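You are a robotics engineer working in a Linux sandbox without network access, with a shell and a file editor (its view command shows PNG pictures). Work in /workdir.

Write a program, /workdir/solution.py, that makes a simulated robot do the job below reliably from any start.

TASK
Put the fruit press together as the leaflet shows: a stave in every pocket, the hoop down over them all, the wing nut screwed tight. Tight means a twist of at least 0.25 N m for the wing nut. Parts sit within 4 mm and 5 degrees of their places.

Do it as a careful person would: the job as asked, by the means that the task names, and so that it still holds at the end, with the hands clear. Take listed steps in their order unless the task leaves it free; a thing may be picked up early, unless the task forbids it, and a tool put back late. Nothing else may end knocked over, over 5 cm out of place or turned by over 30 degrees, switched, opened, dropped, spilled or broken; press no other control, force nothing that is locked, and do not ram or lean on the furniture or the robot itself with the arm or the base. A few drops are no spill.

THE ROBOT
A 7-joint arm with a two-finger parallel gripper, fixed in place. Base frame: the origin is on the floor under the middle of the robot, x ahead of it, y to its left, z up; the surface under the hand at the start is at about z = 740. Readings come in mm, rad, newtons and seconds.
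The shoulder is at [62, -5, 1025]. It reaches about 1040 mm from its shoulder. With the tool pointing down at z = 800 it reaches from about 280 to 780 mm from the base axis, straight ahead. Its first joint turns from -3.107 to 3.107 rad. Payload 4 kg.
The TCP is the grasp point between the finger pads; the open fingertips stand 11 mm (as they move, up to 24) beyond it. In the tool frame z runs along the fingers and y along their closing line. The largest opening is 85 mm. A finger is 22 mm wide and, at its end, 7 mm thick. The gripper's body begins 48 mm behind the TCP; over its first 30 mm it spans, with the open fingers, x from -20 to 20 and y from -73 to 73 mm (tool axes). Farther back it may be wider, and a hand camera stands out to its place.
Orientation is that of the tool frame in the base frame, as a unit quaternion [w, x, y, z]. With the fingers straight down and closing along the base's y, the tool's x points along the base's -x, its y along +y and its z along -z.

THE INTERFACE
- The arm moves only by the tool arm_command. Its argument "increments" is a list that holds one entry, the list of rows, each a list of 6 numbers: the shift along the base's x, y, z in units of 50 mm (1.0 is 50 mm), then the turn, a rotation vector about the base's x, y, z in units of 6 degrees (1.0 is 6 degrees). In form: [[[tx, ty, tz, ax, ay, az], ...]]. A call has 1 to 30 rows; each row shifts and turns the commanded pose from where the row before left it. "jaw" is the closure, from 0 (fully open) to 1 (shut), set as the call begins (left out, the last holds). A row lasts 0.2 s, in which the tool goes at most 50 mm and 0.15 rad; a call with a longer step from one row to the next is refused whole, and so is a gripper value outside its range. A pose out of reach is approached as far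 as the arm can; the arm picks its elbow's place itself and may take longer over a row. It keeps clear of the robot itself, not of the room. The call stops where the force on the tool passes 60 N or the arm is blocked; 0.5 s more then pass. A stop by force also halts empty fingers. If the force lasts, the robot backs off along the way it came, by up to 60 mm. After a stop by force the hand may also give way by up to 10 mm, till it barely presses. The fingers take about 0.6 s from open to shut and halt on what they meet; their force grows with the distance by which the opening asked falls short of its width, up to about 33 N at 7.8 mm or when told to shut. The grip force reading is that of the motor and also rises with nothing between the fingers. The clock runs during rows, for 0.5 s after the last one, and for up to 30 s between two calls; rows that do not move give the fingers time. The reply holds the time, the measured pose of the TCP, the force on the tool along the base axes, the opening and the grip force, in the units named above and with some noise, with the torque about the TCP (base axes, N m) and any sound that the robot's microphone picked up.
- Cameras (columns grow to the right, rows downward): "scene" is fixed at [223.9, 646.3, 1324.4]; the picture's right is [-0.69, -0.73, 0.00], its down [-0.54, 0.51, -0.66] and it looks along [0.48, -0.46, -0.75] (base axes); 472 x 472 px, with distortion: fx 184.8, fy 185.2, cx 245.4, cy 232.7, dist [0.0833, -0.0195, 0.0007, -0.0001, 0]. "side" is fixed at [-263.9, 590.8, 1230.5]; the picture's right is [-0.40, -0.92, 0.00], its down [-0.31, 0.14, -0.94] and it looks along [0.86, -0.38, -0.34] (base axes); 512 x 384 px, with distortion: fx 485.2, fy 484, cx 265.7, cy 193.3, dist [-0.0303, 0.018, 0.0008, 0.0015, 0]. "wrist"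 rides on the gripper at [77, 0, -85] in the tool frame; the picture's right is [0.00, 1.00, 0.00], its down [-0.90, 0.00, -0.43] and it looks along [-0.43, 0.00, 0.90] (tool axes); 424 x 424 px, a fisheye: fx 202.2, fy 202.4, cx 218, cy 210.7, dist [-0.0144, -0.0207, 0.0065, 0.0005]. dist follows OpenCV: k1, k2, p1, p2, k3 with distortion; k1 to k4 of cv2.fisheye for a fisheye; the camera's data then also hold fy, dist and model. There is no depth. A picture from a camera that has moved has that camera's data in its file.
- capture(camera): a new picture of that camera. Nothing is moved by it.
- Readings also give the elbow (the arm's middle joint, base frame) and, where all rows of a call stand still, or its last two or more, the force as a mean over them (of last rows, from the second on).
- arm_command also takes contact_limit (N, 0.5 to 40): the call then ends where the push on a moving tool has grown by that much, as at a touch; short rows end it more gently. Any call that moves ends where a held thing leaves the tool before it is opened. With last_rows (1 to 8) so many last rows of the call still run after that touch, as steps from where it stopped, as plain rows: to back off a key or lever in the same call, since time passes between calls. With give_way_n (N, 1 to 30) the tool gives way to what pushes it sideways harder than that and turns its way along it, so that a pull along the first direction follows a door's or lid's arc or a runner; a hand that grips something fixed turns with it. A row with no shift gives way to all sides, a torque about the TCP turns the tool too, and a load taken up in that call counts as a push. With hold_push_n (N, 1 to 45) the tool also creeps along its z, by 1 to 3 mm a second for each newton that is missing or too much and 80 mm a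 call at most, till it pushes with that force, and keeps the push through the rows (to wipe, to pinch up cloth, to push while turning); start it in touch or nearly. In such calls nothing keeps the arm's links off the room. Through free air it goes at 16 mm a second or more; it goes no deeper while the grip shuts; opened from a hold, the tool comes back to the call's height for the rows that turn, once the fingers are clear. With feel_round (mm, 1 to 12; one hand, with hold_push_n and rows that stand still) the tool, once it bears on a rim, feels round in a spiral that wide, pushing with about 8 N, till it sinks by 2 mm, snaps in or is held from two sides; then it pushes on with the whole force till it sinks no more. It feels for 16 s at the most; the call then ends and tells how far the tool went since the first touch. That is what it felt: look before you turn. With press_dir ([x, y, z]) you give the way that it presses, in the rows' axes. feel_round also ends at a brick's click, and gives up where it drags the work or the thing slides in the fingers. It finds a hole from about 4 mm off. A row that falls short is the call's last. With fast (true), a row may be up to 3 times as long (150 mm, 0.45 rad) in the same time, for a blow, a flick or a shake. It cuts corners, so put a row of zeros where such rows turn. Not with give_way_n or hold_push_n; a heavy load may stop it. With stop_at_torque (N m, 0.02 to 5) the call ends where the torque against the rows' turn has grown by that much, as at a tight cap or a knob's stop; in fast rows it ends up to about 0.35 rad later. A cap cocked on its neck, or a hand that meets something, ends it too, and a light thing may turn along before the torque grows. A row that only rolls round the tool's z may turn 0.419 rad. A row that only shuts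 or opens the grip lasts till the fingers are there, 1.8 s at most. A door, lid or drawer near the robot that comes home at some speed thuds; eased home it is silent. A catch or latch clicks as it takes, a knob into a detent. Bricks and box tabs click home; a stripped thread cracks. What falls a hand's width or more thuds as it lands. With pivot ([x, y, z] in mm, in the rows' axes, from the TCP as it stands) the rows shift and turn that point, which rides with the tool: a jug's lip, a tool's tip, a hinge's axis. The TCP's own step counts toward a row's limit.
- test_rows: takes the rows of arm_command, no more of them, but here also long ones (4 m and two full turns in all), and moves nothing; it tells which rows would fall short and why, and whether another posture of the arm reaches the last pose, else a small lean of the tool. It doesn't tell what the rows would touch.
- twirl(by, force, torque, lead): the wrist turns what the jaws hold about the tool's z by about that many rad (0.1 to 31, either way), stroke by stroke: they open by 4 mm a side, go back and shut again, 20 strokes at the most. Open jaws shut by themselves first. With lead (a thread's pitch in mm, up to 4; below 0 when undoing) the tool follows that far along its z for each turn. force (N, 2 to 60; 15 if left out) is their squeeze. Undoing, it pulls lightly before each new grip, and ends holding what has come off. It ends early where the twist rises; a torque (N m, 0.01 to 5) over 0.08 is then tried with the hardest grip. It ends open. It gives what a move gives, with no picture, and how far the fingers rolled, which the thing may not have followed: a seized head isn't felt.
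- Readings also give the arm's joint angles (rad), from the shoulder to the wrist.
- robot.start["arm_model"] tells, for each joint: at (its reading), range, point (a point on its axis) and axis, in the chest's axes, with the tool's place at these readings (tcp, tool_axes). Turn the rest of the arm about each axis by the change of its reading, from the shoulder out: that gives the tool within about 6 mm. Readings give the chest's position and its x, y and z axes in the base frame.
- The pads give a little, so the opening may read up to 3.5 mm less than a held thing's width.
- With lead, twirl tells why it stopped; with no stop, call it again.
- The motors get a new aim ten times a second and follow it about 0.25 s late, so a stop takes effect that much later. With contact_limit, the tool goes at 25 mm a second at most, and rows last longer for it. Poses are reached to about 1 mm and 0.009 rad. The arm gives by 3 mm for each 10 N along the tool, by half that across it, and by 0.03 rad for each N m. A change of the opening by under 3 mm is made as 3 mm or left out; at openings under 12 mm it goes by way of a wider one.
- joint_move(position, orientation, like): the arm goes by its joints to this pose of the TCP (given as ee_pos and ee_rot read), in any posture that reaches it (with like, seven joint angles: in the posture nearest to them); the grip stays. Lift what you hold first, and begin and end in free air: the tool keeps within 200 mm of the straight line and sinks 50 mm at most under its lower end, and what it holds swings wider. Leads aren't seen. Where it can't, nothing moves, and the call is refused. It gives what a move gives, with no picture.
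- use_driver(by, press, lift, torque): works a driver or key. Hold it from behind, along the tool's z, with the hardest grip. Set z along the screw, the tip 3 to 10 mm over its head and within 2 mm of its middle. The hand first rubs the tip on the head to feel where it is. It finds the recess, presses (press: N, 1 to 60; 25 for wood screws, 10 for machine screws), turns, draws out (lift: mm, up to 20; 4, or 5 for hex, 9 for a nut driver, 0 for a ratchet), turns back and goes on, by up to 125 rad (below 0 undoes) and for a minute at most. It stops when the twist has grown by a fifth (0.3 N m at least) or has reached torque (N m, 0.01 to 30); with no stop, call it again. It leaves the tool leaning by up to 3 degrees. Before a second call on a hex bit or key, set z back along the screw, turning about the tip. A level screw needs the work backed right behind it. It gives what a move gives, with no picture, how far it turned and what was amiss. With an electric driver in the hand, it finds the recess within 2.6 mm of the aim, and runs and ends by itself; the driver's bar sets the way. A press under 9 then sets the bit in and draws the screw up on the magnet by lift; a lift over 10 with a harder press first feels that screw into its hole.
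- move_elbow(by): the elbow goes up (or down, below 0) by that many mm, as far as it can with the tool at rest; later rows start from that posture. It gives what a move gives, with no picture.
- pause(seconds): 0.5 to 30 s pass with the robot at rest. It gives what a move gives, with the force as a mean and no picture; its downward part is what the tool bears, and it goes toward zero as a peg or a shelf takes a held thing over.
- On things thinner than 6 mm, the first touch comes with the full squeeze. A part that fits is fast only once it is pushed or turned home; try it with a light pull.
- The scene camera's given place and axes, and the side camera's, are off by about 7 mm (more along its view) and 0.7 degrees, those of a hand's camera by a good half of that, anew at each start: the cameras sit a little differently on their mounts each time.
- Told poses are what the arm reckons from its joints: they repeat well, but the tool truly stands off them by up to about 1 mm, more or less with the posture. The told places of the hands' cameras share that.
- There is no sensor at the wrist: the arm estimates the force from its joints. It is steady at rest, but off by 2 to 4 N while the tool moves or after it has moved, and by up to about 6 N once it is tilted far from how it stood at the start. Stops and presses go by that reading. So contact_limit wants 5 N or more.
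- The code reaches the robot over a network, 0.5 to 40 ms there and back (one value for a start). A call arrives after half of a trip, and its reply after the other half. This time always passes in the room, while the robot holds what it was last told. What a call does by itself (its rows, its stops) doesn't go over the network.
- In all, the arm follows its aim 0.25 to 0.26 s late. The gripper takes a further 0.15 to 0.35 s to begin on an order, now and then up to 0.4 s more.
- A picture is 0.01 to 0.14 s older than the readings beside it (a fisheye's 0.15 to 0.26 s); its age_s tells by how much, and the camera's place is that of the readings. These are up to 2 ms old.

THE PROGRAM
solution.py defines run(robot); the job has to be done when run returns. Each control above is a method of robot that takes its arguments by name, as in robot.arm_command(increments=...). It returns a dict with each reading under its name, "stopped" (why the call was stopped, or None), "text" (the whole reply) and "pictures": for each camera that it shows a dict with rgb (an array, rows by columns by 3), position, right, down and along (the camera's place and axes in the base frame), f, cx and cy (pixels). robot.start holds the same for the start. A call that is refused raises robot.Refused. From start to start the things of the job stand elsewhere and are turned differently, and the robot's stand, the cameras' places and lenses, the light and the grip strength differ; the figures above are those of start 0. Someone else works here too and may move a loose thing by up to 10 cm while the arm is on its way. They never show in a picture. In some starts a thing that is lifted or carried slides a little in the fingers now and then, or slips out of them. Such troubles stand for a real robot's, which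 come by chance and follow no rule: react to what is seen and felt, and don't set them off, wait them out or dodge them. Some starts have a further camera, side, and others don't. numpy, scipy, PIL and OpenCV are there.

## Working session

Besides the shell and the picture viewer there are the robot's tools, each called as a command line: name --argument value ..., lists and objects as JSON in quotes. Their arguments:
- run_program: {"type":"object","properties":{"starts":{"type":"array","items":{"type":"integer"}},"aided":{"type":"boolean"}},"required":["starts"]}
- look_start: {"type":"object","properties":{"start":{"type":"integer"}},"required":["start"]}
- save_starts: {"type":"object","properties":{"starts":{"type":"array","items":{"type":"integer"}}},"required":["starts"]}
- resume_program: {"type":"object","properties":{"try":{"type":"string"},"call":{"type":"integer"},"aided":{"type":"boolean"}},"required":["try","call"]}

Start 0 reads:
time: 0.0
ee_pos: [478.2, 248.7, 1075.1]
ee_rot: [0.0, 0.0, 1.0, 0.0]
ft_force: [0.0, 0.0, 0.0]
moment: [0.0, 0.0, 0.0]
gripper_width: 85.3
gripper_force: 0.1
joint angles: [0.311, 0.454, -0.377, 1.211, 0.162, 1.506, 2.478]
elbow: [235.0, 50.0, 1404.1]
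chest position: [-0.1, 0.1, 1024.9]
chest axes: [[1.0, 0.0004, 0.0], [-0.0004, 1.0, 0.0], [0.0, 0.0, 1.0]]
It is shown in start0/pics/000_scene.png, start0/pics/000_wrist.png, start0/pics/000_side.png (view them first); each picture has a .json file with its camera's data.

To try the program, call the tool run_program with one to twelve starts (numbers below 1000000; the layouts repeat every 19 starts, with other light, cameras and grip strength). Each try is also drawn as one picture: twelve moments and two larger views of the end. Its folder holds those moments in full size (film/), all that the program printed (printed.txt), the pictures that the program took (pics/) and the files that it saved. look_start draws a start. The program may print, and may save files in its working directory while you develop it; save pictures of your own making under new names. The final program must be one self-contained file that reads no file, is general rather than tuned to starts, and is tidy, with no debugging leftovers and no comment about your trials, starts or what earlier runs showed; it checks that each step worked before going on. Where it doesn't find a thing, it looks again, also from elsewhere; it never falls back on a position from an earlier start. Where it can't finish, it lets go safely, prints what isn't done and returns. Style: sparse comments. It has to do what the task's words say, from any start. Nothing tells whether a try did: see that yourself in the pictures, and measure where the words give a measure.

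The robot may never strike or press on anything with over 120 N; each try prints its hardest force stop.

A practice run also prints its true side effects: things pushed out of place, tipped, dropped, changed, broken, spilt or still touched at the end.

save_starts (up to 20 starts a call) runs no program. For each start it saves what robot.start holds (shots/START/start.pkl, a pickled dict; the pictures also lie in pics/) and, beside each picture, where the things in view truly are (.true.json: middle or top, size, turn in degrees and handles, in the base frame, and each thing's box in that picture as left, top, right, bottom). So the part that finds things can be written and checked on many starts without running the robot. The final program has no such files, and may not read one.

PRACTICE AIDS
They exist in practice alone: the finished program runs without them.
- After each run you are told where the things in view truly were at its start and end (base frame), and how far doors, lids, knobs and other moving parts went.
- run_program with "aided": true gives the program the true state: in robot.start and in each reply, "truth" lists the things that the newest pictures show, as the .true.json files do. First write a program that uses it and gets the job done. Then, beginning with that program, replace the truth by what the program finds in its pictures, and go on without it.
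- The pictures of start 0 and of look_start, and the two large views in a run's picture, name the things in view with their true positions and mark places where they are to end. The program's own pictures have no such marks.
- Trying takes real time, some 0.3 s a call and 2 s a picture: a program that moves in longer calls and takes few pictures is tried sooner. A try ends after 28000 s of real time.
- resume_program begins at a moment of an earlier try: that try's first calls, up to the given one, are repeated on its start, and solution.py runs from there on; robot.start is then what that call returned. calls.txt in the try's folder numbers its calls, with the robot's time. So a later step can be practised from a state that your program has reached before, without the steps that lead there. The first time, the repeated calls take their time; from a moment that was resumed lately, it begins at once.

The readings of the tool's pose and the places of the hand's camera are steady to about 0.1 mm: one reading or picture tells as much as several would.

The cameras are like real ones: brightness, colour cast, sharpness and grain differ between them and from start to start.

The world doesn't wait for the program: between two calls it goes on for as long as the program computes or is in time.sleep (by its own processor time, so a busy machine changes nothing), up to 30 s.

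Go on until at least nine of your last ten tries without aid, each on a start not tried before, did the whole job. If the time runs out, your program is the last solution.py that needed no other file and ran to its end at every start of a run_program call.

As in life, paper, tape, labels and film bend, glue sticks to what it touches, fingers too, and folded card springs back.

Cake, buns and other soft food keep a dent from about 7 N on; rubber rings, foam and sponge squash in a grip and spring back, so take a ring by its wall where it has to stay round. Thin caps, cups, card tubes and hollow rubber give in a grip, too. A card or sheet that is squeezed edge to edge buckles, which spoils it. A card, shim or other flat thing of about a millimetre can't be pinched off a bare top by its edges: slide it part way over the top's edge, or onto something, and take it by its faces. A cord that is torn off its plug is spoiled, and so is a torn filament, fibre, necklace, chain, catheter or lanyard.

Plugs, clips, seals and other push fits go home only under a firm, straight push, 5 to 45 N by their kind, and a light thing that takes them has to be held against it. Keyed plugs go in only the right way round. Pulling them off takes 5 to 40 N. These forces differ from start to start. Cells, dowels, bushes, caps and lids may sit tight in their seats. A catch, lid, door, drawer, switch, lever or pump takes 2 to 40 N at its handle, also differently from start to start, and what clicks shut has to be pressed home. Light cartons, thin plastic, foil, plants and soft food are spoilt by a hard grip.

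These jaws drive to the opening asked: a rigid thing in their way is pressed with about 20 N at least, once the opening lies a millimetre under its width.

```bash
cd /workdir; ls -laR . | head -50; for f in start0/pics/*.json; do echo $f; cat $f; echo; done; nproc; free -g; python3 -c "import cv2, numpy, scipy; print(cv2.__version__, numpy.__version__, scipy.__version__)"; pip list 2>/dev/null
```

```text
.:
total 16
drwxr-xr-x  4 agent agent 4096 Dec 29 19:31 .
drwxr-xr-x 22 root  root  4096 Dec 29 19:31 ..
drwxr-xr-x  2 agent agent 4096 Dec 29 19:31 pics
drwxr-xr-x  3 agent agent 4096 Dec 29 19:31 start0

./pics:
total 8
drwxr-xr-x 2 agent agent 4096 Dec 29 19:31 .
drwxr-xr-x 4 agent agent 4096 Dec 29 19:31 ..

./start0:
total 12
drwxr-xr-x 3 agent agent 4096 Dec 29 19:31 .
drwxr-xr-x 4 agent agent 4096 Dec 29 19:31 ..
drwxr-xr-x 2 agent agent 4096 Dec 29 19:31 pics

./start0/pics:
total 860
drwxr-xr-x 2 agent agent   4096 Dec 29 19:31 .
drwxr-xr-x 3 agent agent   4096 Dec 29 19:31 ..
-rw-r--r-- 1 agent agent    276 Jan  1  1970 000_scene.json
-rw-r--r-- 1 agent agent 283456 Jan  1  1970 000_scene.png
-rw-r--r-- 1 agent agent    274 Jan  1  1970 000_side.json
-rw-r--r-- 1 agent agent 298397 Jan  1  1970 000_side.png
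-rw-r--r-- 1 agent agent    272 Jan  1  1970 000_wrist.json
-rw-r--r-- 1 agent agent 270610 Jan  1  1970 000_wrist.png
start0/pics/000_scene.json
{"position": [223.9, 646.3, 1324.4], "right": [-0.6886, -0.7252, 0.0], "down": [-0.5419, 0.5146, -0.6645], "along": [0.4818, -0.4575, -0.7473], "f": 184.8, "cx": 245.4, "cy": 232.7, "fy": 185.2, "dist": [0.0833, -0.0195, 0.0007, -0.0001, 0], "model": "radial", "age_s": 0.014}
start0/pics/000_side.json
{"position": [-263.9, 590.8, 1230.5], "right": [-0.401, -0.9161, 0.0], "down": [-0.3135, 0.1372, -0.9396], "along": [0.8608, -0.3768, -0.3422], "f": 485.2, "cx": 265.7, "cy": 193.3, "fy": 484.0, "dist": [-0.0303, 0.018, 0.0008, 0.0015, 0], "model": "radial", "age_s": 0.019}
start0/pics/000_wrist.json
{"position": [401.8, 249.3, 1160.4], "right": [0.0011, 1.0, -0.0018], "down": [0.9022, -0.0003, 0.4314], "along": [0.4314, -0.0021, -0.9022], "f": 202.2, "cx": 218.0, "cy": 210.7, "fy": 202.4, "dist": [-0.0144, -0.0207, 0.0065, 0.0005], "model": "fisheye", "age_s": 0.187}
2
               total        used        free      shared  buff/cache   available
Mem:               3           0           3           0           0           3
Swap:              0           0           0
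4.12.0 2.3.5 1.16.1
```

View /workdir/start0/pics/000_scene.png

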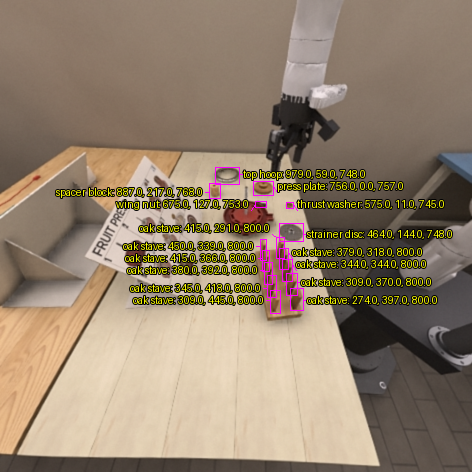

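View /workdir/start0/pics/000_wrist.png

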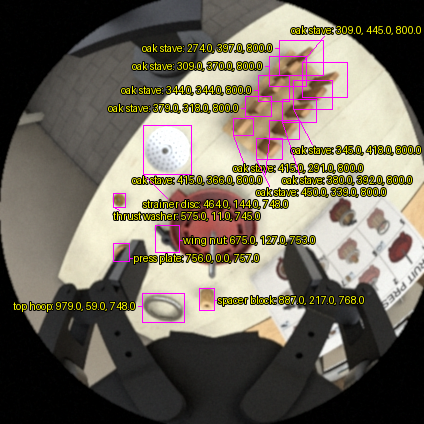

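View /workdir/start0/pics/000_side.png

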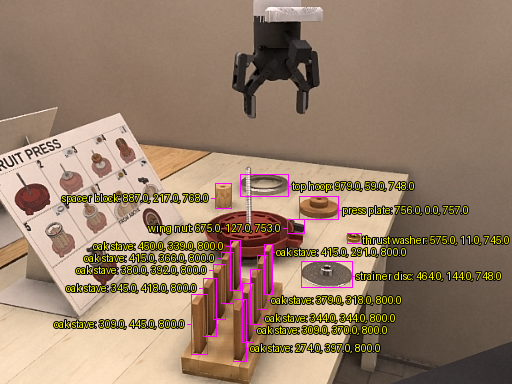

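save_starts --starts '[0,1,2,3,4,5,6,7,8,9,10,11,12,13,14,15,16,17,18]'

```text
shots/0: start.pkl, pics/000_scene.true.json, pics/000_wrist.true.json, pics/000_side.true.json
shots/1: start.pkl, pics/000_scene.true.json, pics/000_wrist.true.json, pics/000_side.true.json
shots/2: start.pkl, pics/000_scene.true.json, pics/000_wrist.true.json, pics/000_side.true.json
shots/3: start.pkl, pics/000_scene.true.json, pics/000_wrist.true.json, pics/000_side.true.json
shots/4: start.pkl, pics/000_scene.true.json, pics/000_wrist.true.json, pics/000_side.true.json
shots/5: start.pkl, pics/000_scene.true.json, pics/000_wrist.true.json, pics/000_side.true.json
shots/6: start.pkl, pics/000_scene.true.json, pics/000_wrist.true.json, pics/000_side.true.json
shots/7: start.pkl, pics/000_scene.true.json, pics/000_wrist.true.json, pics/000_side.true.json
shots/8: start.pkl, pics/000_scene.true.json, pics/000_wrist.true.json, pics/000_side.true.json
shots/9: start.pkl, pics/000_scene.true.json, pics/000_wrist.true.json, pics/000_side.true.json
shots/10: start.pkl, pics/000_scene.true.json, pics/000_wrist.true.json, pics/000_side.true.json
shots/11: start.pkl, pics/000_scene.true.json, pics/000_wrist.true.json, pics/000_side.true.json
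shots/12: start.pkl, pics/000_scene.true.json, pics/000_wrist.true.json, pics/000_side.true.json
shots/13: start.pkl, pics/000_scene.true.json, pics/000_wrist.true.json, pics/000_side.true.json
shots/14: start.pkl, pics/000_scene.true.json, pics/000_wrist.true.json, pics/000_side.true.json
shots/15: start.pkl, pics/000_scene.true.json, pics/000_wrist.true.json, pics/000_side.true.json
shots/16: start.pkl, pics/000_scene.true.json, pics/000_wrist.true.json, pics/000_side.true.json
shots/17: start.pkl, pics/000_scene.true.json, pics/000_wrist.true.json, pics/000_side.true.json
shots/18: start.pkl, pics/000_scene.true.json, pics/000_wrist.true.json, pics/000_side.true.json
```

```bash
cd /workdir; ls -R shots/0; cat shots/0/pics/000_scene.true.json; echo; python3 -c "
import pickle
s=pickle.load(open('shots/0/start.pkl','rb'))
for k,v in s.items():
    if k=='pictures':
        for c,p in v.items():
            print(c,{kk:(vv.shape if kk=='rgb' else vv) for kk,vv in p.items()})
    else: print(k,v)
"
```

```text
shots/0:
pics
start.pkl

shots/0/pics:
000_scene.json
000_scene.png
000_scene.true.json
000_side.json
000_side.png
000_side.true.json
000_wrist.json
000_wrist.png
000_wrist.true.json
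{"time_s": 0.0, "things": [{"name": "oak stave", "centre": [274.0, 397.0, 800.0], "size": [27.0, 10.0, 105.0], "yaw": -37.0, "tilt": 0, "foot_top_z": [748.0, 853.0], "box": [290, 288, 303, 310]}, {"name": "oak stave", "centre": [309.0, 370.0, 800.0], "size": [27.0, 10.0, 105.0], "yaw": -37.0, "tilt": 0, "foot_top_z": [748.0, 853.0], "box": [286, 273, 297, 295]}, {"name": "oak stave", "centre": [344.0, 344.0, 800.0], "size": [27.0, 10.0, 105.0], "yaw": -37.0, "tilt": 0, "foot_top_z": [748.0, 853.0], "box": [282, 259, 292, 281]}, {"name": "oak stave", "centre": [379.0, 318.0, 800.0], "size": [27.0, 10.0, 105.0], "yaw": -37.0, "tilt": 0, "foot_top_z": [748.0, 853.0], "box": [279, 248, 288, 269]}, {"name": "oak stave", "centre": [415.0, 291.0, 800.0], "size": [27.0, 10.0, 105.0], "yaw": -37.0, "tilt": 0, "foot_top_z": [748.0, 853.0], "box": [276, 237, 284, 258]}, {"name": "oak stave", "centre": [309.0, 445.0, 800.0], "size": [27.0, 10.0, 105.0], "yaw": -37.0, "tilt": 0, "foot_top_z": [748.0, 853.0], "box": [270, 290, 280, 313]}, {"name": "oak stave", "centre": [345.0, 418.0, 800.0], "size": [27.0, 10.0, 105.0], "yaw": -37.0, "tilt": 0, "foot_top_z": [748.0, 853.0], "box": [267, 275, 276, 297]}, {"name": "oak stave", "centre": [380.0, 392.0, 800.0], "size": [27.0, 10.0, 105.0], "yaw": -37.0, "tilt": 0, "foot_top_z": [748.0, 853.0], "box": [264, 262, 272, 284]}, {"name": "oak stave", "centre": [415.0, 366.0, 800.0], "size": [27.0, 10.0, 105.0], "yaw": -37.0, "tilt": 0, "foot_top_z": [748.0, 853.0], "box": [262, 250, 269, 271]}, {"name": "oak stave", "centre": [450.0, 339.0, 800.0], "size": [27.0, 10.0, 105.0], "yaw": -37.0, "tilt": 0, "foot_top_z": [748.0, 853.0], "box": [260, 239, 266, 260]}, {"name": "strainer disc", "centre": [464.0, 144.0, 748.0], "size": [100.0, 100.0, 16.0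], "yaw": 41.0, "tilt": 0, "foot_top_z": [740.0, 756.0], "box": [279, 223, 303, 241]}, {"name": "press plate", "centre": [756.0, 0.0, 757.0], "size": [100.0, 100.0, 34.0], "yaw": -144.0, "tilt": 0, "foot_top_z": [740.0, 774.0], "box": [253, 181, 273, 195]}, {"name": "spacer block", "centre": [887.0, 217.0, 768.0], "size": [42.0, 42.0, 56.0], "yaw": -61.0, "tilt": 0, "foot_top_z": [740.0, 796.0], "box": [209, 183, 220, 198]}, {"name": "thrust washer", "centre": [575.0, 11.0, 745.0], "size": [32.0, 32.0, 10.0], "yaw": 153.0, "tilt": 0, "foot_top_z": [740.0, 750.0], "box": [286, 202, 293, 208]}, {"name": "top hoop", "centre": [979.0, 59.0, 748.0], "size": [140.0, 140.0, 17.0], "yaw": -15.0, "tilt": 0, "foot_top_z": [740.0, 757.0], "box": [215, 167, 239, 184]}, {"name": "wing nut", "centre": [675.0, 127.0, 753.0], "size": [84.0, 30.0, 26.0], "yaw": -147.0, "tilt": 0, "foot_top_z": [740.0, 766.0], "box": [255, 201, 266, 207]}]}
stopped None
text time: 0.0
ee_pos: [478.2, 248.7, 1075.1]
ee_rot: [0.0, 0.0, 1.0, 0.0]
ft_force: [0.0, 0.0, 0.0]
moment: [0.0, 0.0, 0.0]
gripper_width: 85.3
gripper_force: 0.1
joint angles: [0.311, 0.454, -0.377, 1.211, 0.162, 1.506, 2.478]
elbow: [235.0, 50.0, 1404.1]
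chest position: [-0.1, 0.1, 1024.9]
chest axes: [[1.0, 0.0004, 0.0], [-0.0004, 1.0, 0.0], [0.0, 0.0, 1.0]]
time 0.0
ee_pos [478.2, 248.7, 1075.1]
ee_rot [0.0, 0.0, 1.0, 0.0]
ft_force [0.0, 0.0, 0.0]
moment [0.0, 0.0, 0.0]
gripper_width 85.3
gripper_force 0.1
joint angles [0.311, 0.454, -0.377, 1.211, 0.162, 1.506, 2.478]
elbow [235.0, 50.0, 1404.1]
chest position [-0.1, 0.1, 1024.9]
chest axes [[1.0, 0.0004, 0.0], [-0.0004, 1.0, 0.0], [0.0, 0.0, 1.0]]
scene {'position': array([ 223.9,  646.3, 1324.4]), 'right': array([-0.6886, -0.7252,  0.    ]), 'down': array([-0.5419,  0.5146, -0.6645]), 'along': array([ 0.4818, -0.4575, -0.7473]), 'f': 184.8, 'cx': 245.4, 'cy': 232.7, 'fy': 185.2, 'dist': array([ 0.0833, -0.0195,  0.0007, -0.0001,  0.    ]), 'model': 'radial', 'age_s': 0.014, 'rgb': (472, 472, 3)}
wrist {'position': array([ 401.8,  249.3, 1160.4]), 'right': array([ 0.0011,  1.    , -0.0018]), 'down': array([ 9.022e-01, -3.000e-04,  4.314e-01]), 'along': array([ 0.4314, -0.0021, -0.9022]), 'f': 202.2, 'cx': 218.0, 'cy': 210.7, 'fy': 202.4, 'dist': array([-0.0144, -0.0207,  0.0065,  0.0005]), 'model': 'fisheye', 'age_s': 0.187, 'rgb': (424, 424, 3)}
side {'position': array([-263.9,  590.8, 1230.5]), 'right': array([-0.401 , -0.9161,  0.    ]), 'down': array([-0.3135,  0.1372, -0.9396]), 'along': array([ 0.8608, -0.3768, -0.3422]), 'f': 485.2, 'cx': 265.7, 'cy': 193.3, 'fy': 484.0, 'dist': array([-0.0303,  0.018 ,  0.0008,  0.0015,  0.    ]), 'model': 'radial', 'age_s': 0.019, 'rgb': (384, 512, 3)}
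arm_model {'at': [0.31067, 0.45326, -0.37664, 1.21161, 0.16214, 1.50535, 2.47889], 'range': [[-3.05433, 3.05433], [-2.19911, 2.19911], [-3.05433, 3.05433], [0.03491, 2.53073], [-3.05433, 3.05433], [-2.04204, 2.04204], [-3.05433, 3.05433]], 'point': [[60.0, 0.0, -128.4], [61.6, -5.1, 0.0], [151.3, 17.0, 189.1], [235.2, 50.1, 379.3], [395.3, 183.1, 366.7], [478.5, 248.3, 359.8], [478.5, 248.5, 192.4]], 'axis': [[0.0, 0.0, 1.0], [-0.3056, 0.9521, 0.0], [-0.417, -0.1338, -0.899], [-0.5991, 0.7843, 0.1611], [-0.7865, -0.6141, 0.0652], [-0.6154, 0.7882, -0.0001], [-0.0002, 0.0, 1.0]], 'slides': [False, False, False, False, False, False, False], 'tcp': [478.5, 248.5, 50.3], 'tool_axes': [[-1.0, -0.0003, -0.0002], [-0.0003, 1.0, 0.0], [0.0002, 0.0, -1.0]]}
```

```bash
cd /workdir; mkdir -p v; python3 -c "
import cv2
for c in ['scene','wrist','side']:
    im=cv2.imread(f'shots/0/pics/000_{c}.png')
    cv2.imwrite(f'v/{c}.png',cv2.resize(im,None,fx=3,fy=3,interpolation=cv2.INTER_CUBIC))
"
python3 - <<'E'
import pickle,json,numpy as np
for i in range(19):
    s=pickle.load(open(f'/workdir/shots/{i}/start.pkl','rb'))
    th={}
    for c in ['scene','wrist','side']:
        try:
            for t in json.load(open(f'/workdir/shots/{i}/pics/000_{c}.true.json'))['things']:
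                th[(t['name'],tuple(t['centre']))]=t
        except Exception as e: print(e)
    print(i,s['ee_pos'],s['ee_rot'],s['chest position'],s['joint angles'],[k for k in s if k in('scene','wrist','side')])
    st=[t for t in th.values() if 'stave' in t['name']]
    print('   staves',len(st),np.mean([t['centre'] for t in st],0).round(),st[0]['yaw'],st[0]['size'],st[0]['foot_top_z'])
    for t in th.values():
        if 'stave' not in t['name']: print('   ',t['name'],t['centre'],t['size'],t['yaw'],t['tilt'], 'r=%d'%np.hypot(*t['centre'][:2]))
E
```

```text
0 [478.2, 248.7, 1075.1] [0.0, 0.0, 1.0, 0.0] [-0.1, 0.1, 1024.9] [0.311, 0.454, -0.377, 1.211, 0.162, 1.506, 2.478] []
   staves 10 [362. 368. 800.] -37.0 [27.0, 10.0, 105.0] [748.0, 853.0]
    strainer disc [464.0, 144.0, 748.0] [100.0, 100.0, 16.0] 41.0 0 r=485
    press plate [756.0, 0.0, 757.0] [100.0, 100.0, 34.0] -144.0 0 r=756
    spacer block [887.0, 217.0, 768.0] [42.0, 42.0, 56.0] -61.0 0 r=913
    thrust washer [575.0, 11.0, 745.0] [32.0, 32.0, 10.0] 153.0 0 r=575
    top hoop [979.0, 59.0, 748.0] [140.0, 140.0, 17.0] -15.0 0 r=980
    wing nut [675.0, 127.0, 753.0] [84.0, 30.0, 26.0] -147.0 0 r=686
1 [519.4, 160.4, 1094.4] [0.0, 0.0, 1.0, 0.0] [0.1, 0.0, 1024.7] [-0.056, 0.51, -0.714, 1.147, 0.325, 1.593, 2.559] []
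   staves 10 [516. 424. 800.] -72.0 [27.0, 10.0, 105.0] [748.0, 853.0]
    strainer disc [581.0, -10.0, 748.0] [100.0, 100.0, 16.0] 130.0 0 r=581
    press plate [809.0, -50.0, 757.0] [100.0, 100.0, 34.0] -42.0 0 r=810
    spacer block [530.0, 97.0, 768.0] [42.0, 42.0, 56.0] -172.0 0 r=538
    thrust washer [766.0, 138.0, 745.0] [32.0, 32.0, 10.0] 79.0 0 r=778
    top hoop [1009.0, 99.0, 748.0] [140.0, 140.0, 17.0] 120.0 0 r=1013
    wing nut [429.0, 279.0, 753.0] [84.0, 30.0, 26.0] 134.0 0 r=511
2 [25.7, 375.2, 1109.3] [0.0, -0.001, 1.0, 0.0] [-0.3, 0.0, 1024.8] [1.635, 0.152, -0.028, 1.491, 0.003, 1.499, 1.478] []
   staves 10 [246. 445. 800.] -65.0 [27.0, 10.0, 105.0] [748.0, 853.0]
    strainer disc [522.0, 156.0, 748.0] [100.0, 100.0, 16.0] -155.0 0 r=544
    press plate [654.0, -94.0, 757.0] [100.0, 100.0, 34.0] 18.0 0 r=660
    spacer block [363.0, 280.0, 768.0] [42.0, 42.0, 56.0] 106.0 0 r=458
    thrust washer [646.0, 319.0, 745.0] [32.0, 32.0, 10.0] -29.0 0 r=720
    top hoop [822.0, 40.0, 748.0] [140.0, 140.0, 17.0] 119.0 0 r=822
    wing nut [345.0, 598.0, 753.0] [84.0, 30.0, 26.0] 66.0 0 r=690
3 [374.3, 268.3, 1140.2] [-0.001, 0.0, 1.0, 0.001] [-0.1, 0.1, 1024.8] [0.674, 0.239, -0.04, 1.281, 0.007, 1.621, 2.429] []
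   staves 10 [475. 412. 800.] -56.0 [27.0, 10.0, 105.0] [748.0, 853.0]
    strainer disc [727.0, 56.0, 748.0] [100.0, 100.0, 16.0] -51.0 0 r=729
    press plate [831.0, -49.0, 757.0] [100.0, 100.0, 34.0] -17.0 0 r=832
    spacer block [642.0, -51.0, 768.0] [42.0, 42.0, 56.0] -173.0 0 r=644
    thrust washer [577.0, 119.0, 745.0] [32.0, 32.0, 10.0] 110.0 0 r=589
    top hoop [973.0, 81.0, 748.0] [140.0, 140.0, 17.0] -175.0 0 r=976
    wing nut [417.0, 250.0, 753.0] [84.0, 30.0, 26.0] 152.0 0 r=486
4 [491.2, 238.1, 1084.5] [0.0, 0.0, 1.0, 0.001] [0.0, 0.1, 1024.9] [0.267, 0.471, -0.414, 1.161, 0.183, 1.545, 2.498] []
   staves 10 [375. 484. 800.] -8.0 [27.0, 10.0, 105.0] [748.0, 853.0]
    strainer disc [548.0, 84.0, 748.0] [100.0, 100.0, 16.0] -122.0 0 r=554
    press plate [714.0, -101.0, 757.0] [100.0, 100.0, 34.0] 137.0 0 r=721
    spacer block [413.0, 198.0, 768.0] [42.0, 42.0, 56.0] 147.0 0 r=458
    thrust washer [443.0, 142.0, 745.0] [32.0, 32.0, 10.0] -35.0 0 r=465
    top hoop [770.0, 103.0, 748.0] [140.0, 140.0, 17.0] -24.0 0 r=776
    wing nut [305.0, 285.0, 753.0] [84.0, 30.0, 26.0] 170.0 0 r=417
5 [289.0, 240.0, 1123.6] [-0.001, 0.0, 1.0, 0.001] [0.0, -0.0, 1024.7] [0.785, 0.042, -0.019, 1.567, -0.002, 1.532, 2.339] []
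   staves 10 [351. 523. 800.] -79.0 [27.0, 10.0, 105.0] [748.0, 853.0]
    strainer disc [427.0, 155.0, 748.0] [100.0, 100.0, 16.0] 145.0 0 r=454
    press plate [675.0, -26.0, 757.0] [100.0, 100.0, 34.0] 106.0 0 r=675
    spacer block [647.0, 187.0, 768.0] [42.0, 42.0, 56.0] -97.0 0 r=673
    thrust washer [350.0, 214.0, 745.0] [32.0, 32.0, 10.0] 73.0 0 r=410
    top hoop [826.0, 124.0, 748.0] [140.0, 140.0, 17.0] 71.0 0 r=835
    wing nut [280.0, 291.0, 753.0] [84.0, 30.0, 26.0] 148.0 0 r=403
6 [267.9, 264.0, 1131.8] [0.0, 0.0, 1.0, 0.0] [-0.1, 0.0, 1024.8] [0.89, 0.052, -0.01, 1.531, 0.0, 1.559, 2.241] []
   staves 10 [420. 478. 800.] -24.0 [27.0, 10.0, 105.0] [748.0, 853.0]
    strainer disc [655.0, 92.0, 748.0] [100.0, 100.0, 16.0] 134.0 0 r=661
    press plate [771.0, -30.0, 757.0] [100.0, 100.0, 34.0] 23.0 0 r=771
    spacer block [713.0, 197.0, 768.0] [42.0, 42.0, 56.0] -11.0 0 r=739
    thrust washer [497.0, 291.0, 745.0] [32.0, 32.0, 10.0] -154.0 0 r=575
    top hoop [883.0, 116.0, 748.0] [140.0, 140.0, 17.0] 3.0 0 r=890
    wing nut [320.0, 355.0, 753.0] [84.0, 30.0, 26.0] 169.0 0 r=477
7 [433.2, 154.8, 1101.7] [0.0, 0.0, 1.0, -0.001] [0.1, 0.1, 1024.7] [-0.241, 0.328, -0.899, 1.41, 0.257, 1.524, 2.498] []
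   staves 10 [318. 481. 800.] -23.0 [27.0, 10.0, 105.0] [748.0, 853.0]
    strainer disc [380.0, 239.0, 748.0] [100.0, 100.0, 16.0] 154.0 0 r=448
    press plate [565.0, 122.0, 757.0] [100.0, 100.0, 34.0] 141.0 0 r=578
    spacer block [624.0, 265.0, 768.0] [42.0, 42.0, 56.0] -134.0 0 r=677
    thrust washer [459.0, 161.0, 745.0] [32.0, 32.0, 10.0] -107.0 0 r=486
    top hoop [780.0, 33.0, 748.0] [140.0, 140.0, 17.0] 81.0 0 r=780
    wing nut [221.0, 372.0, 753.0] [84.0, 30.0, 26.0] 100.0 0 r=432
8 [238.5, 291.0, 1138.6] [0.0, 0.0, 1.0, 0.0] [-0.0, -0.1, 1024.8] [1.018, 0.065, 0.0, 1.496, 0.0, 1.581, 2.124] []
   staves 10 [502. 173. 800.] -106.0 [27.0, 10.0, 105.0] [748.0, 853.0]
    strainer disc [507.0, -118.0, 748.0] [100.0, 100.0, 16.0] 80.0 0 r=520
    press plate [454.0, -281.0, 757.0] [100.0, 100.0, 34.0] 136.0 0 r=533
    spacer block [704.0, -91.0, 768.0] [42.0, 42.0, 56.0] -170.0 0 r=709
    thrust washer [453.0, 7.0, 745.0] [32.0, 32.0, 10.0] -123.0 0 r=453
    top hoop [751.0, -259.0, 748.0] [140.0, 140.0, 17.0] 148.0 0 r=794
    wing nut [566.0, 461.0, 753.0] [84.0, 30.0, 26.0] -108.0 0 r=729
9 [432.6, -128.5, 1082.8] [0.0, 0.0, 1.0, 0.0] [0.0, 0.1, 1024.8] [-0.026, 0.201, 0.389, 1.527, -0.077, 1.429, -2.723] []
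   staves 10 [685. 131. 800.] -104.0 [27.0, 10.0, 105.0] [748.0, 853.0]
    strainer disc [522.0, -325.0, 748.0] [100.0, 100.0, 16.0] -10.0 0 r=614
    press plate [631.0, -559.0, 757.0] [100.0, 100.0, 34.0] -146.0 0 r=842
    spacer block [574.0, -95.0, 768.0] [42.0, 42.0, 56.0] 40.0 0 r=581
    thrust washer [656.0, -294.0, 745.0] [32.0, 32.0, 10.0] -177.0 0 r=718
    top hoop [809.0, -463.0, 748.0] [140.0, 140.0, 17.0] 95.0 0 r=932
    wing nut [478.0, -164.0, 753.0] [84.0, 30.0, 26.0] -101.0 0 r=505
10 [7.1, 376.4, 1071.2] [0.001, 0.0, 1.0, -0.001] [0.0, 0.1, 1024.7] [1.677, 0.171, -0.037, 1.587, 0.007, 1.384, 1.426] []
   staves 10 [356. 519. 800.] -60.0 [27.0, 10.0, 105.0] [748.0, 853.0]
    strainer disc [640.0, 206.0, 748.0] [100.0, 100.0, 16.0] 54.0 0 r=672
    press plate [800.0, 45.0, 757.0] [100.0, 100.0, 34.0] -113.0 0 r=801
    spacer block [461.0, 309.0, 768.0] [42.0, 42.0, 56.0] 148.0 0 r=554
    thrust washer [539.0, 435.0, 745.0] [32.0, 32.0, 10.0] 46.0 0 r=692
    top hoop [922.0, 211.0, 748.0] [140.0, 140.0, 17.0] -163.0 0 r=945
    wing nut [481.0, 603.0, 753.0] [84.0, 30.0, 26.0] 33.0 0 r=771
11 [193.7, 322.7, 1153.3] [0.001, 0.0, 1.0, 0.0] [-0.1, -0.1, 1024.8] [1.171, 0.086, -0.005, 1.426, 0.002, 1.63, 1.965] []
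   staves 10 [474. 475. 800.] -51.0 [27.0, 10.0, 105.0] [748.0, 853.0]
    strainer disc [359.0, 184.0, 748.0] [100.0, 100.0, 16.0] -61.0 0 r=403
    press plate [654.0, 82.0, 757.0] [100.0, 100.0, 34.0] 106.0 0 r=659
    spacer block [723.0, 177.0, 768.0] [42.0, 42.0, 56.0] -32.0 0 r=744
    thrust washer [737.0, -87.0, 745.0] [32.0, 32.0, 10.0] -74.0 0 r=742
    top hoop [876.0, 9.0, 748.0] [140.0, 140.0, 17.0] 161.0 0 r=876
    wing nut [386.0, 383.0, 753.0] [84.0, 30.0, 26.0] 148.0 0 r=543
12 [382.5, 255.5, 1135.7] [0.0, 0.0, 1.0, 0.0] [-0.1, -0.1, 1024.8] [0.627, 0.236, -0.054, 1.3, 0.014, 1.606, 2.463] []
   staves 10 [388. 508. 800.] -31.0 [27.0, 10.0, 105.0] [748.0, 853.0]
    strainer disc [580.0, 152.0, 748.0] [100.0, 100.0, 16.0] 147.0 0 r=599
    press plate [714.0, 21.0, 757.0] [100.0, 100.0, 34.0] -116.0 0 r=714
    spacer block [504.0, 52.0, 768.0] [42.0, 42.0, 56.0] 116.0 0 r=506
    thrust washer [448.0, 291.0, 745.0] [32.0, 32.0, 10.0] -1.0 0 r=534
    top hoop [904.0, 117.0, 748.0] [140.0, 140.0, 17.0] -24.0 0 r=911
    wing nut [304.0, 344.0, 753.0] [84.0, 30.0, 26.0] 81.0 0 r=459
13 [350.7, 257.5, 1083.9] [0.0, 0.0, 1.0, 0.0] [-0.1, 0.0, 1024.8] [0.585, 0.192, -0.169, 1.525, 0.031, 1.428, 2.386] []
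   staves 10 [600. 342. 800.] -66.0 [27.0, 10.0, 105.0] [748.0, 853.0]
    strainer disc [419.0, -157.0, 748.0] [100.0, 100.0, 16.0] 12.0 0 r=447
    press plate [412.0, -303.0, 757.0] [100.0, 100.0, 34.0] -4.0 0 r=511
    spacer block [683.0, -7.0, 768.0] [42.0, 42.0, 56.0] -52.0 0 r=683
    thrust washer [350.0, 107.0, 745.0] [32.0, 32.0, 10.0] -167.0 0 r=365
    top hoop [596.0, -188.0, 748.0] [140.0, 140.0, 17.0] 4.0 0 r=624
    wing nut [409.0, 201.0, 753.0] [84.0, 30.0, 26.0] 19.0 0 r=455
14 [415.3, 196.1, 1107.5] [-0.001, 0.001, 1.0, 0.001] [0.2, 0.1, 1024.7] [0.194, 0.248, -0.408, 1.398, 0.096, 1.517, 2.543] []
   staves 10 [301. 607. 800.] -36.0 [27.0, 10.0, 105.0] [748.0, 853.0]
    strainer disc [437.0, 107.0, 748.0] [100.0, 100.0, 16.0] -36.0 0 r=449
    press plate [373.0, 256.0, 757.0] [100.0, 100.0, 34.0] 168.0 0 r=452
    spacer block [697.0, 181.0, 768.0] [42.0, 42.0, 56.0] -123.0 0 r=720
    thrust washer [567.0, 173.0, 745.0] [32.0, 32.0, 10.0] -144.0 0 r=592
    top hoop [557.0, -22.0, 748.0] [140.0, 140.0, 17.0] -175.0 0 r=557
    wing nut [248.0, 366.0, 753.0] [84.0, 30.0, 26.0] -27.0 0 r=442
15 [340.7, -274.3, 1120.3] [0.001, 0.0, 1.0, 0.0] [0.0, -0.1, 1024.8] [-0.74, 0.187, 0.049, 1.412, -0.01, 1.543, -2.354] []
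   staves 10 [ 433. -133.  800.] -81.0 [27.0, 10.0, 105.0] [748.0, 853.0]
    strainer disc [397.0, -681.0, 748.0] [100.0, 100.0, 16.0] 1.0 0 r=788
    press plate [430.0, -371.0, 757.0] [100.0, 100.0, 34.0] 70.0 0 r=567
    spacer block [639.0, -424.0, 768.0] [42.0, 42.0, 56.0] 9.0 0 r=766
    thrust washer [644.0, -170.0, 745.0] [32.0, 32.0, 10.0] -26.0 0 r=666
    top hoop [641.0, -573.0, 748.0] [140.0, 140.0, 17.0] -58.0 0 r=859
    wing nut [553.0, -46.0, 753.0] [84.0, 30.0, 26.0] -126.0 0 r=554
16 [72.1, 369.3, 1081.0] [0.0, -0.001, 1.0, 0.0] [-0.1, -0.1, 1024.9] [1.517, 0.141, -0.019, 1.592, 0.002, 1.408, 1.606] []
   staves 11 [332. 426. 796.] -50.0 [27.0, 10.0, 105.0] [748.0, 853.0]
    strainer disc [446.0, 164.0, 748.0] [100.0, 100.0, 16.0] 98.0 0 r=475
    press plate [614.0, -76.0, 757.0] [100.0, 100.0, 34.0] -60.0 0 r=618
    spacer block [475.0, 432.0, 768.0] [42.0, 42.0, 56.0] -16.0 0 r=642
    top hoop [784.0, 18.0, 748.0] [140.0, 140.0, 17.0] -12.0 0 r=784
    wing nut [306.0, 295.0, 753.0] [84.0, 30.0, 26.0] 146.0 0 r=425
17 [104.8, 361.2, 1127.4] [0.0, 0.0, 1.0, 0.0] [-0.1, 0.0, 1024.9] [1.436, 0.119, -0.007, 1.47, 0.0, 1.553, 1.698] []
   staves 10 [470. 474. 800.] -10.0 [27.0, 10.0, 105.0] [748.0, 853.0]
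    strainer disc [635.0, 99.0, 748.0] [100.0, 100.0, 16.0] -117.0 0 r=642
    press plate [758.0, 9.0, 757.0] [100.0, 100.0, 34.0] -24.0 0 r=758
    spacer block [524.0, 180.0, 768.0] [42.0, 42.0, 56.0] -118.0 0 r=554
    thrust washer [873.0, -75.0, 745.0] [32.0, 32.0, 10.0] -3.0 0 r=876
    top hoop [921.0, 89.0, 748.0] [140.0, 140.0, 17.0] -152.0 0 r=925
    wing nut [427.0, 296.0, 753.0] [84.0, 30.0, 26.0] 142.0 0 r=519
18 [345.2, 303.6, 1110.4] [0.0, 0.0, 1.0, 0.001] [0.1, 0.1, 1024.8] [0.822, 0.244, 0.012, 1.368, -0.003, 1.529, 2.332] []
   staves 10 [599. 326. 800.] -64.0 [27.0, 10.0, 105.0] [748.0, 853.0]
    strainer disc [428.0, 9.0, 748.0] [100.0, 100.0, 16.0] 5.0 0 r=428
    press plate [575.0, -63.0, 757.0] [100.0, 100.0, 34.0] -121.0 0 r=578
    spacer block [710.0, 58.0, 768.0] [42.0, 42.0, 56.0] -41.0 0 r=712
    thrust washer [382.0, 212.0, 745.0] [32.0, 32.0, 10.0] -46.0 0 r=436
    top hoop [753.0, -250.0, 748.0] [140.0, 140.0, 17.0] 89.0 0 r=793
    wing nut [447.0, 430.0, 753.0] [84.0, 30.0, 26.0] -73.0 0 r=620
```

View /workdir/v/side.png

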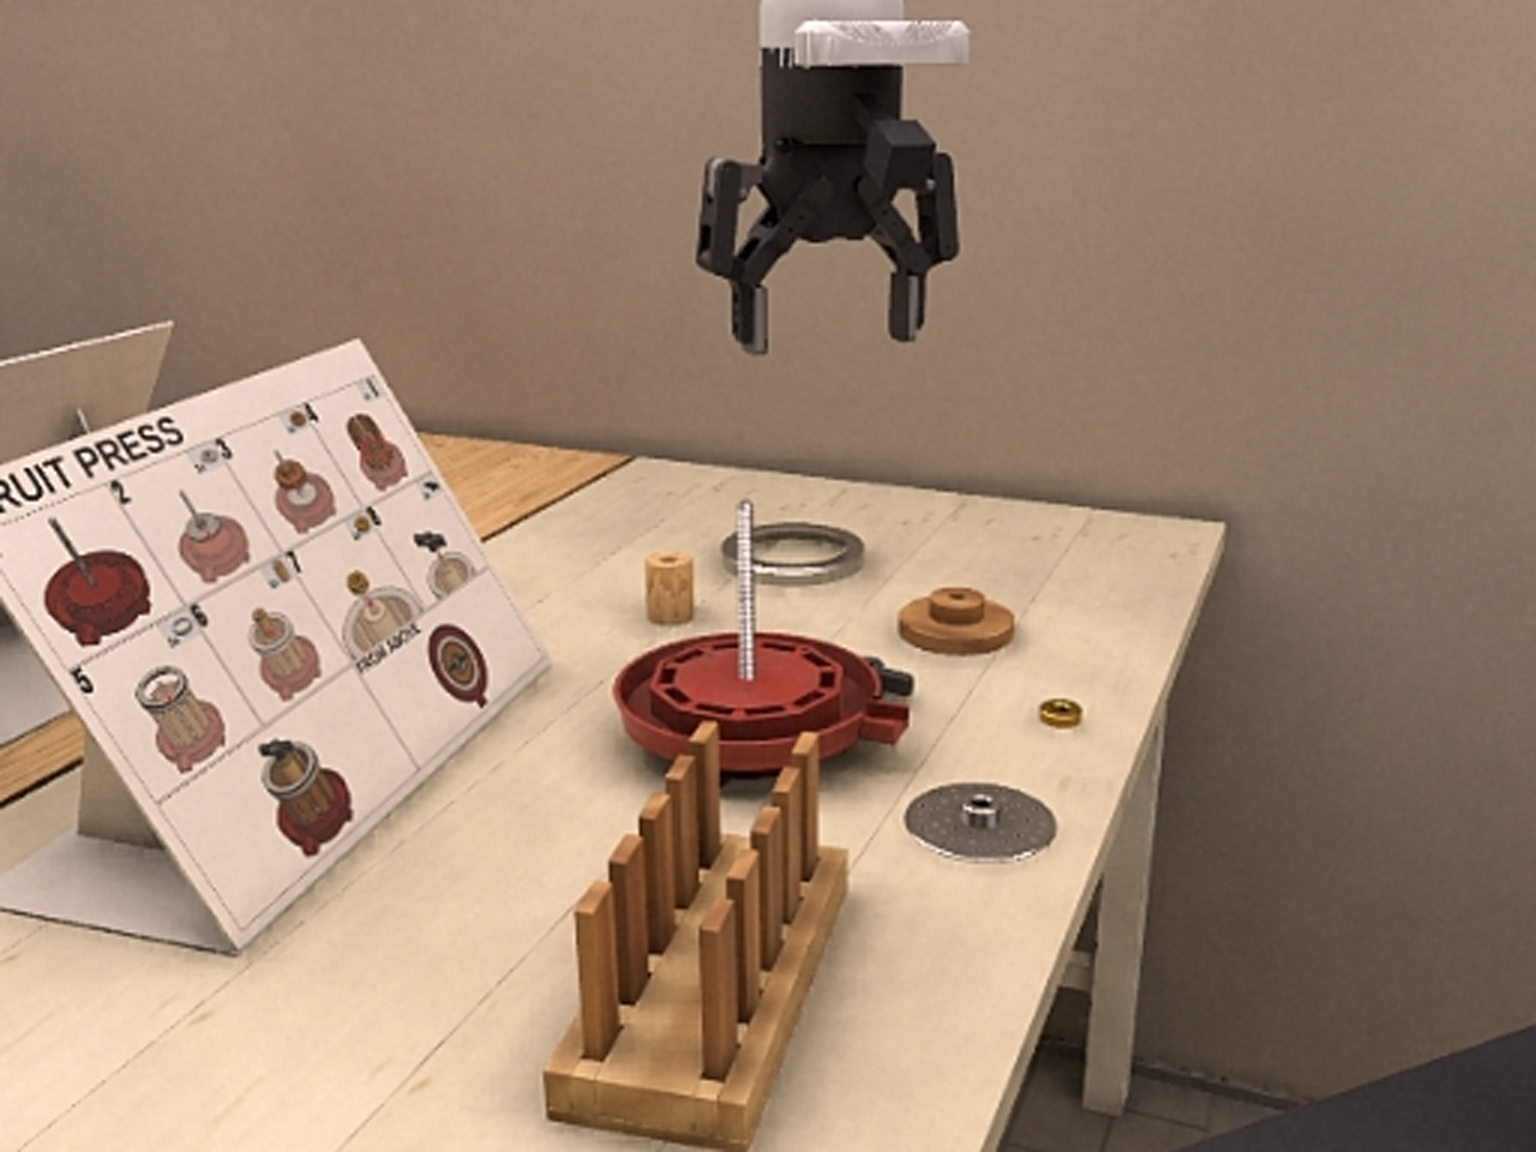

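View /workdir/v/wrist.png

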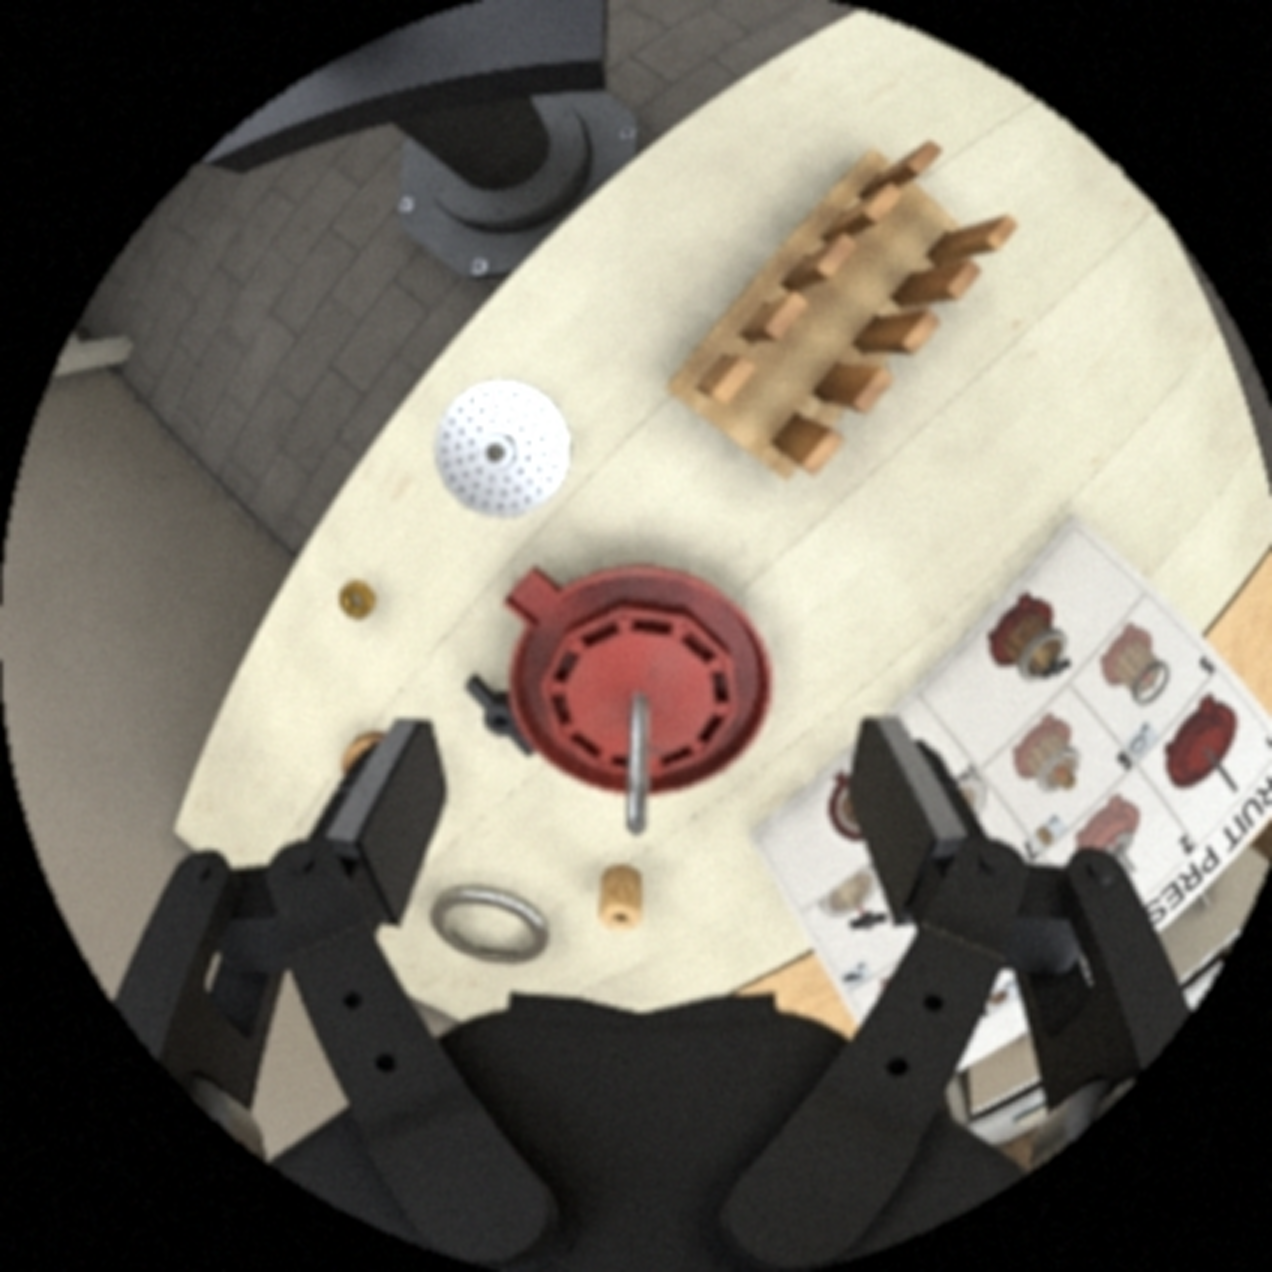

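```bash
cd /workdir; python3 - <<'E'
import cv2,numpy as np,pickle
for c in ['scene','wrist','side']:
    ims=[]
    for i in range(19):
        s=pickle.load(open(f'shots/{i}/start.pkl','rb'))
        p=s['pictures'].get(c)
        if p is None: im=np.zeros((400,400,3),np.uint8)
        else:
            im=p['rgb'][...,::-1].copy()
            print(i,c,im.shape,p['position'],round(p['f']),p['model'],p['along'])
        im=cv2.resize(im,(480,480 if c!='side' else 360),interpolation=cv2.INTER_AREA)
        cv2.putText(im,str(i),(5,25),0,0.9,(0,255,0),2)
        ims.append(im)
    ims.append(ims[0]*0)
    for k in range(2):
        sub=(ims[k*12:k*12+12]+[ims[0]*0]*12)[:12]
        cv2.imwrite(f'v/all_{c}{k}.png',np.vstack([np.hstack(sub[r*4:r*4+4]) for r in range(3)]))
E
```

```text
0 scene (472, 472, 3) [ 223.9  646.3 1324.4] 185 radial [ 0.4818 -0.4575 -0.7473]
1 scene (472, 472, 3) [ 224.1  495.9 1324.7] 222 radial [ 0.4992 -0.5047 -0.7044]
2 scene (472, 472, 3) [ 398.3  647.7 1482.8] 167 radial [-0.2111 -0.2737 -0.9383]
3 scene (472, 472, 3) [  55.8  646.6 1325.9] 237 radial [ 0.7145 -0.4162 -0.5624]
4 scene (472, 472, 3) [ 223.6 -494.9 1325.2] 188 radial [ 0.4434  0.62   -0.6473]
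5 scene (472, 472, 3) [  53.2  645.1 1325. ] 202 radial [ 0.4022 -0.6094 -0.6833]
6 scene (472, 472, 3) [ 399.7  497.8 1482.7] 183 radial [-0.041  -0.2619 -0.9642]
7 scene (472, 472, 3) [ 399.9  644.6 1324.4] 179 radial [-0.0122 -0.6609 -0.7504]
8 scene (472, 472, 3) [ 398.9  645.6 1483.7] 176 radial [-0.1292 -0.5392 -0.8322]
9 scene (472, 472, 3) [  55.7 -645.9 1326.2] 234 radial [ 0.6931  0.4985 -0.5207]
10 scene (472, 472, 3) [ 220.3  498.5 1482.5] 178 radial [ 0.0385 -0.1938 -0.9803]
11 scene (472, 472, 3) [  51.4  646.  1483.5] 192 radial [ 0.1701 -0.4871 -0.8566]
12 scene (472, 472, 3) [ 400.3  497.7 1482.7] 222 radial [ 0.0353 -0.2926 -0.9556]
13 scene (472, 472, 3) [ 400.8  495.3 1323.9] 229 radial [ 0.0979 -0.5753 -0.812 ]
14 scene (472, 472, 3) [  54.1  498.3 1483.7] 205 radial [ 0.4983 -0.2168 -0.8395]
15 scene (472, 472, 3) [  53.   642.5 1329. ] 190 radial [ 0.3659 -0.9133 -0.1791]
16 scene (472, 472, 3) [ 398.7  645.1 1482.2] 176 radial [-0.1406 -0.5064 -0.8508]
17 scene (472, 472, 3) [ 401.1 -493.7 1325.4] 177 radial [ 0.1302  0.7655 -0.6301]
18 scene (472, 472, 3) [  55.3  647.2 1325. ] 180 radial [ 0.6479 -0.3368 -0.6833]
0 wrist (424, 424, 3) [ 401.8  249.3 1160.4] 202 fisheye [ 0.4314 -0.0021 -0.9022]
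1 wrist (424, 424, 3) [ 443.   160.6 1179.2] 202 fisheye [ 4.300e-01  6.000e-04 -9.028e-01]
2 wrist (424, 424, 3) [ -52.4  375.  1194.5] 202 fisheye [ 4.300e-01  6.000e-04 -9.029e-01]
3 wrist (424, 424, 3) [ 297.7  267.3 1224.1] 202 fisheye [ 0.4299  0.0018 -0.9029]
4 wrist (424, 424, 3) [ 414.1  237.7 1169.5] 202 fisheye [ 4.286e-01  8.000e-04 -9.035e-01]
5 wrist (424, 424, 3) [ 212.3  239.  1208.8] 202 fisheye [ 0.428   0.003  -0.9038]
6 wrist (424, 424, 3) [ 191.2  264.8 1217. ] 202 fisheye [ 0.4323  0.001  -0.9017]
7 wrist (424, 424, 3) [ 356.4  155.2 1186.8] 202 fisheye [ 4.303e-01  9.000e-04 -9.027e-01]
8 wrist (424, 424, 3) [ 162.9  290.4 1222.4] 202 fisheye [ 0.4301 -0.0015 -0.9028]
9 wrist (424, 424, 3) [ 356.9 -128.8 1167.9] 202 fisheye [ 4.285e-01  3.000e-04 -9.036e-01]
10 wrist (424, 424, 3) [ -69.1  376.1 1156.2] 202 fisheye [ 4.300e-01 -7.000e-04 -9.028e-01]
11 wrist (424, 424, 3) [ 117.6  322.5 1238.8] 202 fisheye [ 4.317e-01 -4.000e-04 -9.020e-01]
12 wrist (424, 424, 3) [ 305.4  254.8 1220.9] 202 fisheye [ 4.296e-01 -9.000e-04 -9.030e-01]
13 wrist (424, 424, 3) [ 273.6  256.9 1169. ] 202 fisheye [ 4.307e-01  4.000e-04 -9.025e-01]
14 wrist (424, 424, 3) [ 338.7  197.  1192.6] 202 fisheye [ 4.287e-01 -1.000e-04 -9.034e-01]
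15 wrist (424, 424, 3) [ 263.9 -273.8 1205.4] 202 fisheye [ 0.4293  0.0011 -0.9031]
16 wrist (424, 424, 3) [  -4.4  368.7 1166.1] 202 fisheye [ 4.294e-01 -2.000e-04 -9.032e-01]
17 wrist (424, 424, 3) [  28.6  360.5 1212.9] 202 fisheye [ 4.314e-01  6.000e-04 -9.022e-01]
18 wrist (424, 424, 3) [ 268.8  304.1 1195.7] 202 fisheye [ 4.300e-01 -1.000e-04 -9.029e-01]
0 side (384, 512, 3) [-263.9  590.8 1230.5] 485 radial [ 0.8608 -0.3768 -0.3422]
1 side (384, 512, 3) [-228.7  541.  1284.1] 498 radial [ 0.8476 -0.3725 -0.378 ]
2 side (384, 512, 3) [-401.   482.5 1285.8] 509 radial [ 0.8789 -0.1777 -0.4427]
3 side (384, 512, 3) [-352.8  406.5 1143.1] 509 radial [ 0.9657 -0.1439 -0.2161]
4 side (384, 512, 3) [-550.5  796.1 1298. ] 509 radial [ 0.8428 -0.4428 -0.3059]
5 side (384, 512, 3) [-352.5  524.  1265.3] 494 radial [ 0.9039 -0.2049 -0.3756]
6 side (384, 512, 3) [-229.3  579.1 1270.6] 445 radial [ 0.8602 -0.2997 -0.4126]
7 side (384, 512, 3) [-337.3  518.9 1276.5] 436 radial [ 0.8769 -0.2214 -0.4266]
8 side (384, 512, 3) [-111.   810.7 1245.4] 509 radial [ 0.6501 -0.6827 -0.3337]
9 side (384, 512, 3) [-166.6  763.1 1319.7] 509 radial [ 0.6572 -0.6926 -0.2972]
10 side (384, 512, 3) [-358.2  691.3 1233.3] 509 radial [ 0.8786 -0.3559 -0.3184]
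11 side (384, 512, 3) [-549.7  501.9 1436.7] 509 radial [ 0.8685 -0.1823 -0.4609]
12 side (384, 512, 3) [-386.8  623.8 1178.7] 509 radial [ 0.877  -0.4023 -0.2629]
13 side (384, 512, 3) [ 232.5  877.9 1097.6] 485 radial [ 0.3577 -0.9119 -0.2015]
14 side (384, 512, 3) [-582.5  967.8 1291. ] 509 radial [ 0.8096 -0.5022 -0.3039]
15 side (384, 512, 3) [ -13.8  391.2 1248.8] 503 radial [ 0.5943 -0.7223 -0.3536]
16 side (384, 512, 3) [-240.2  656.4 1323.2] 462 radial [ 0.7849 -0.4166 -0.4587]
17 side (384, 512, 3) [-311.8  504.9 1205.6] 509 radial [ 0.905  -0.2547 -0.3408]
18 side (384, 512, 3) [  71.5  870.6 1225.9] 429 radial [ 0.4841 -0.7903 -0.3756]
```

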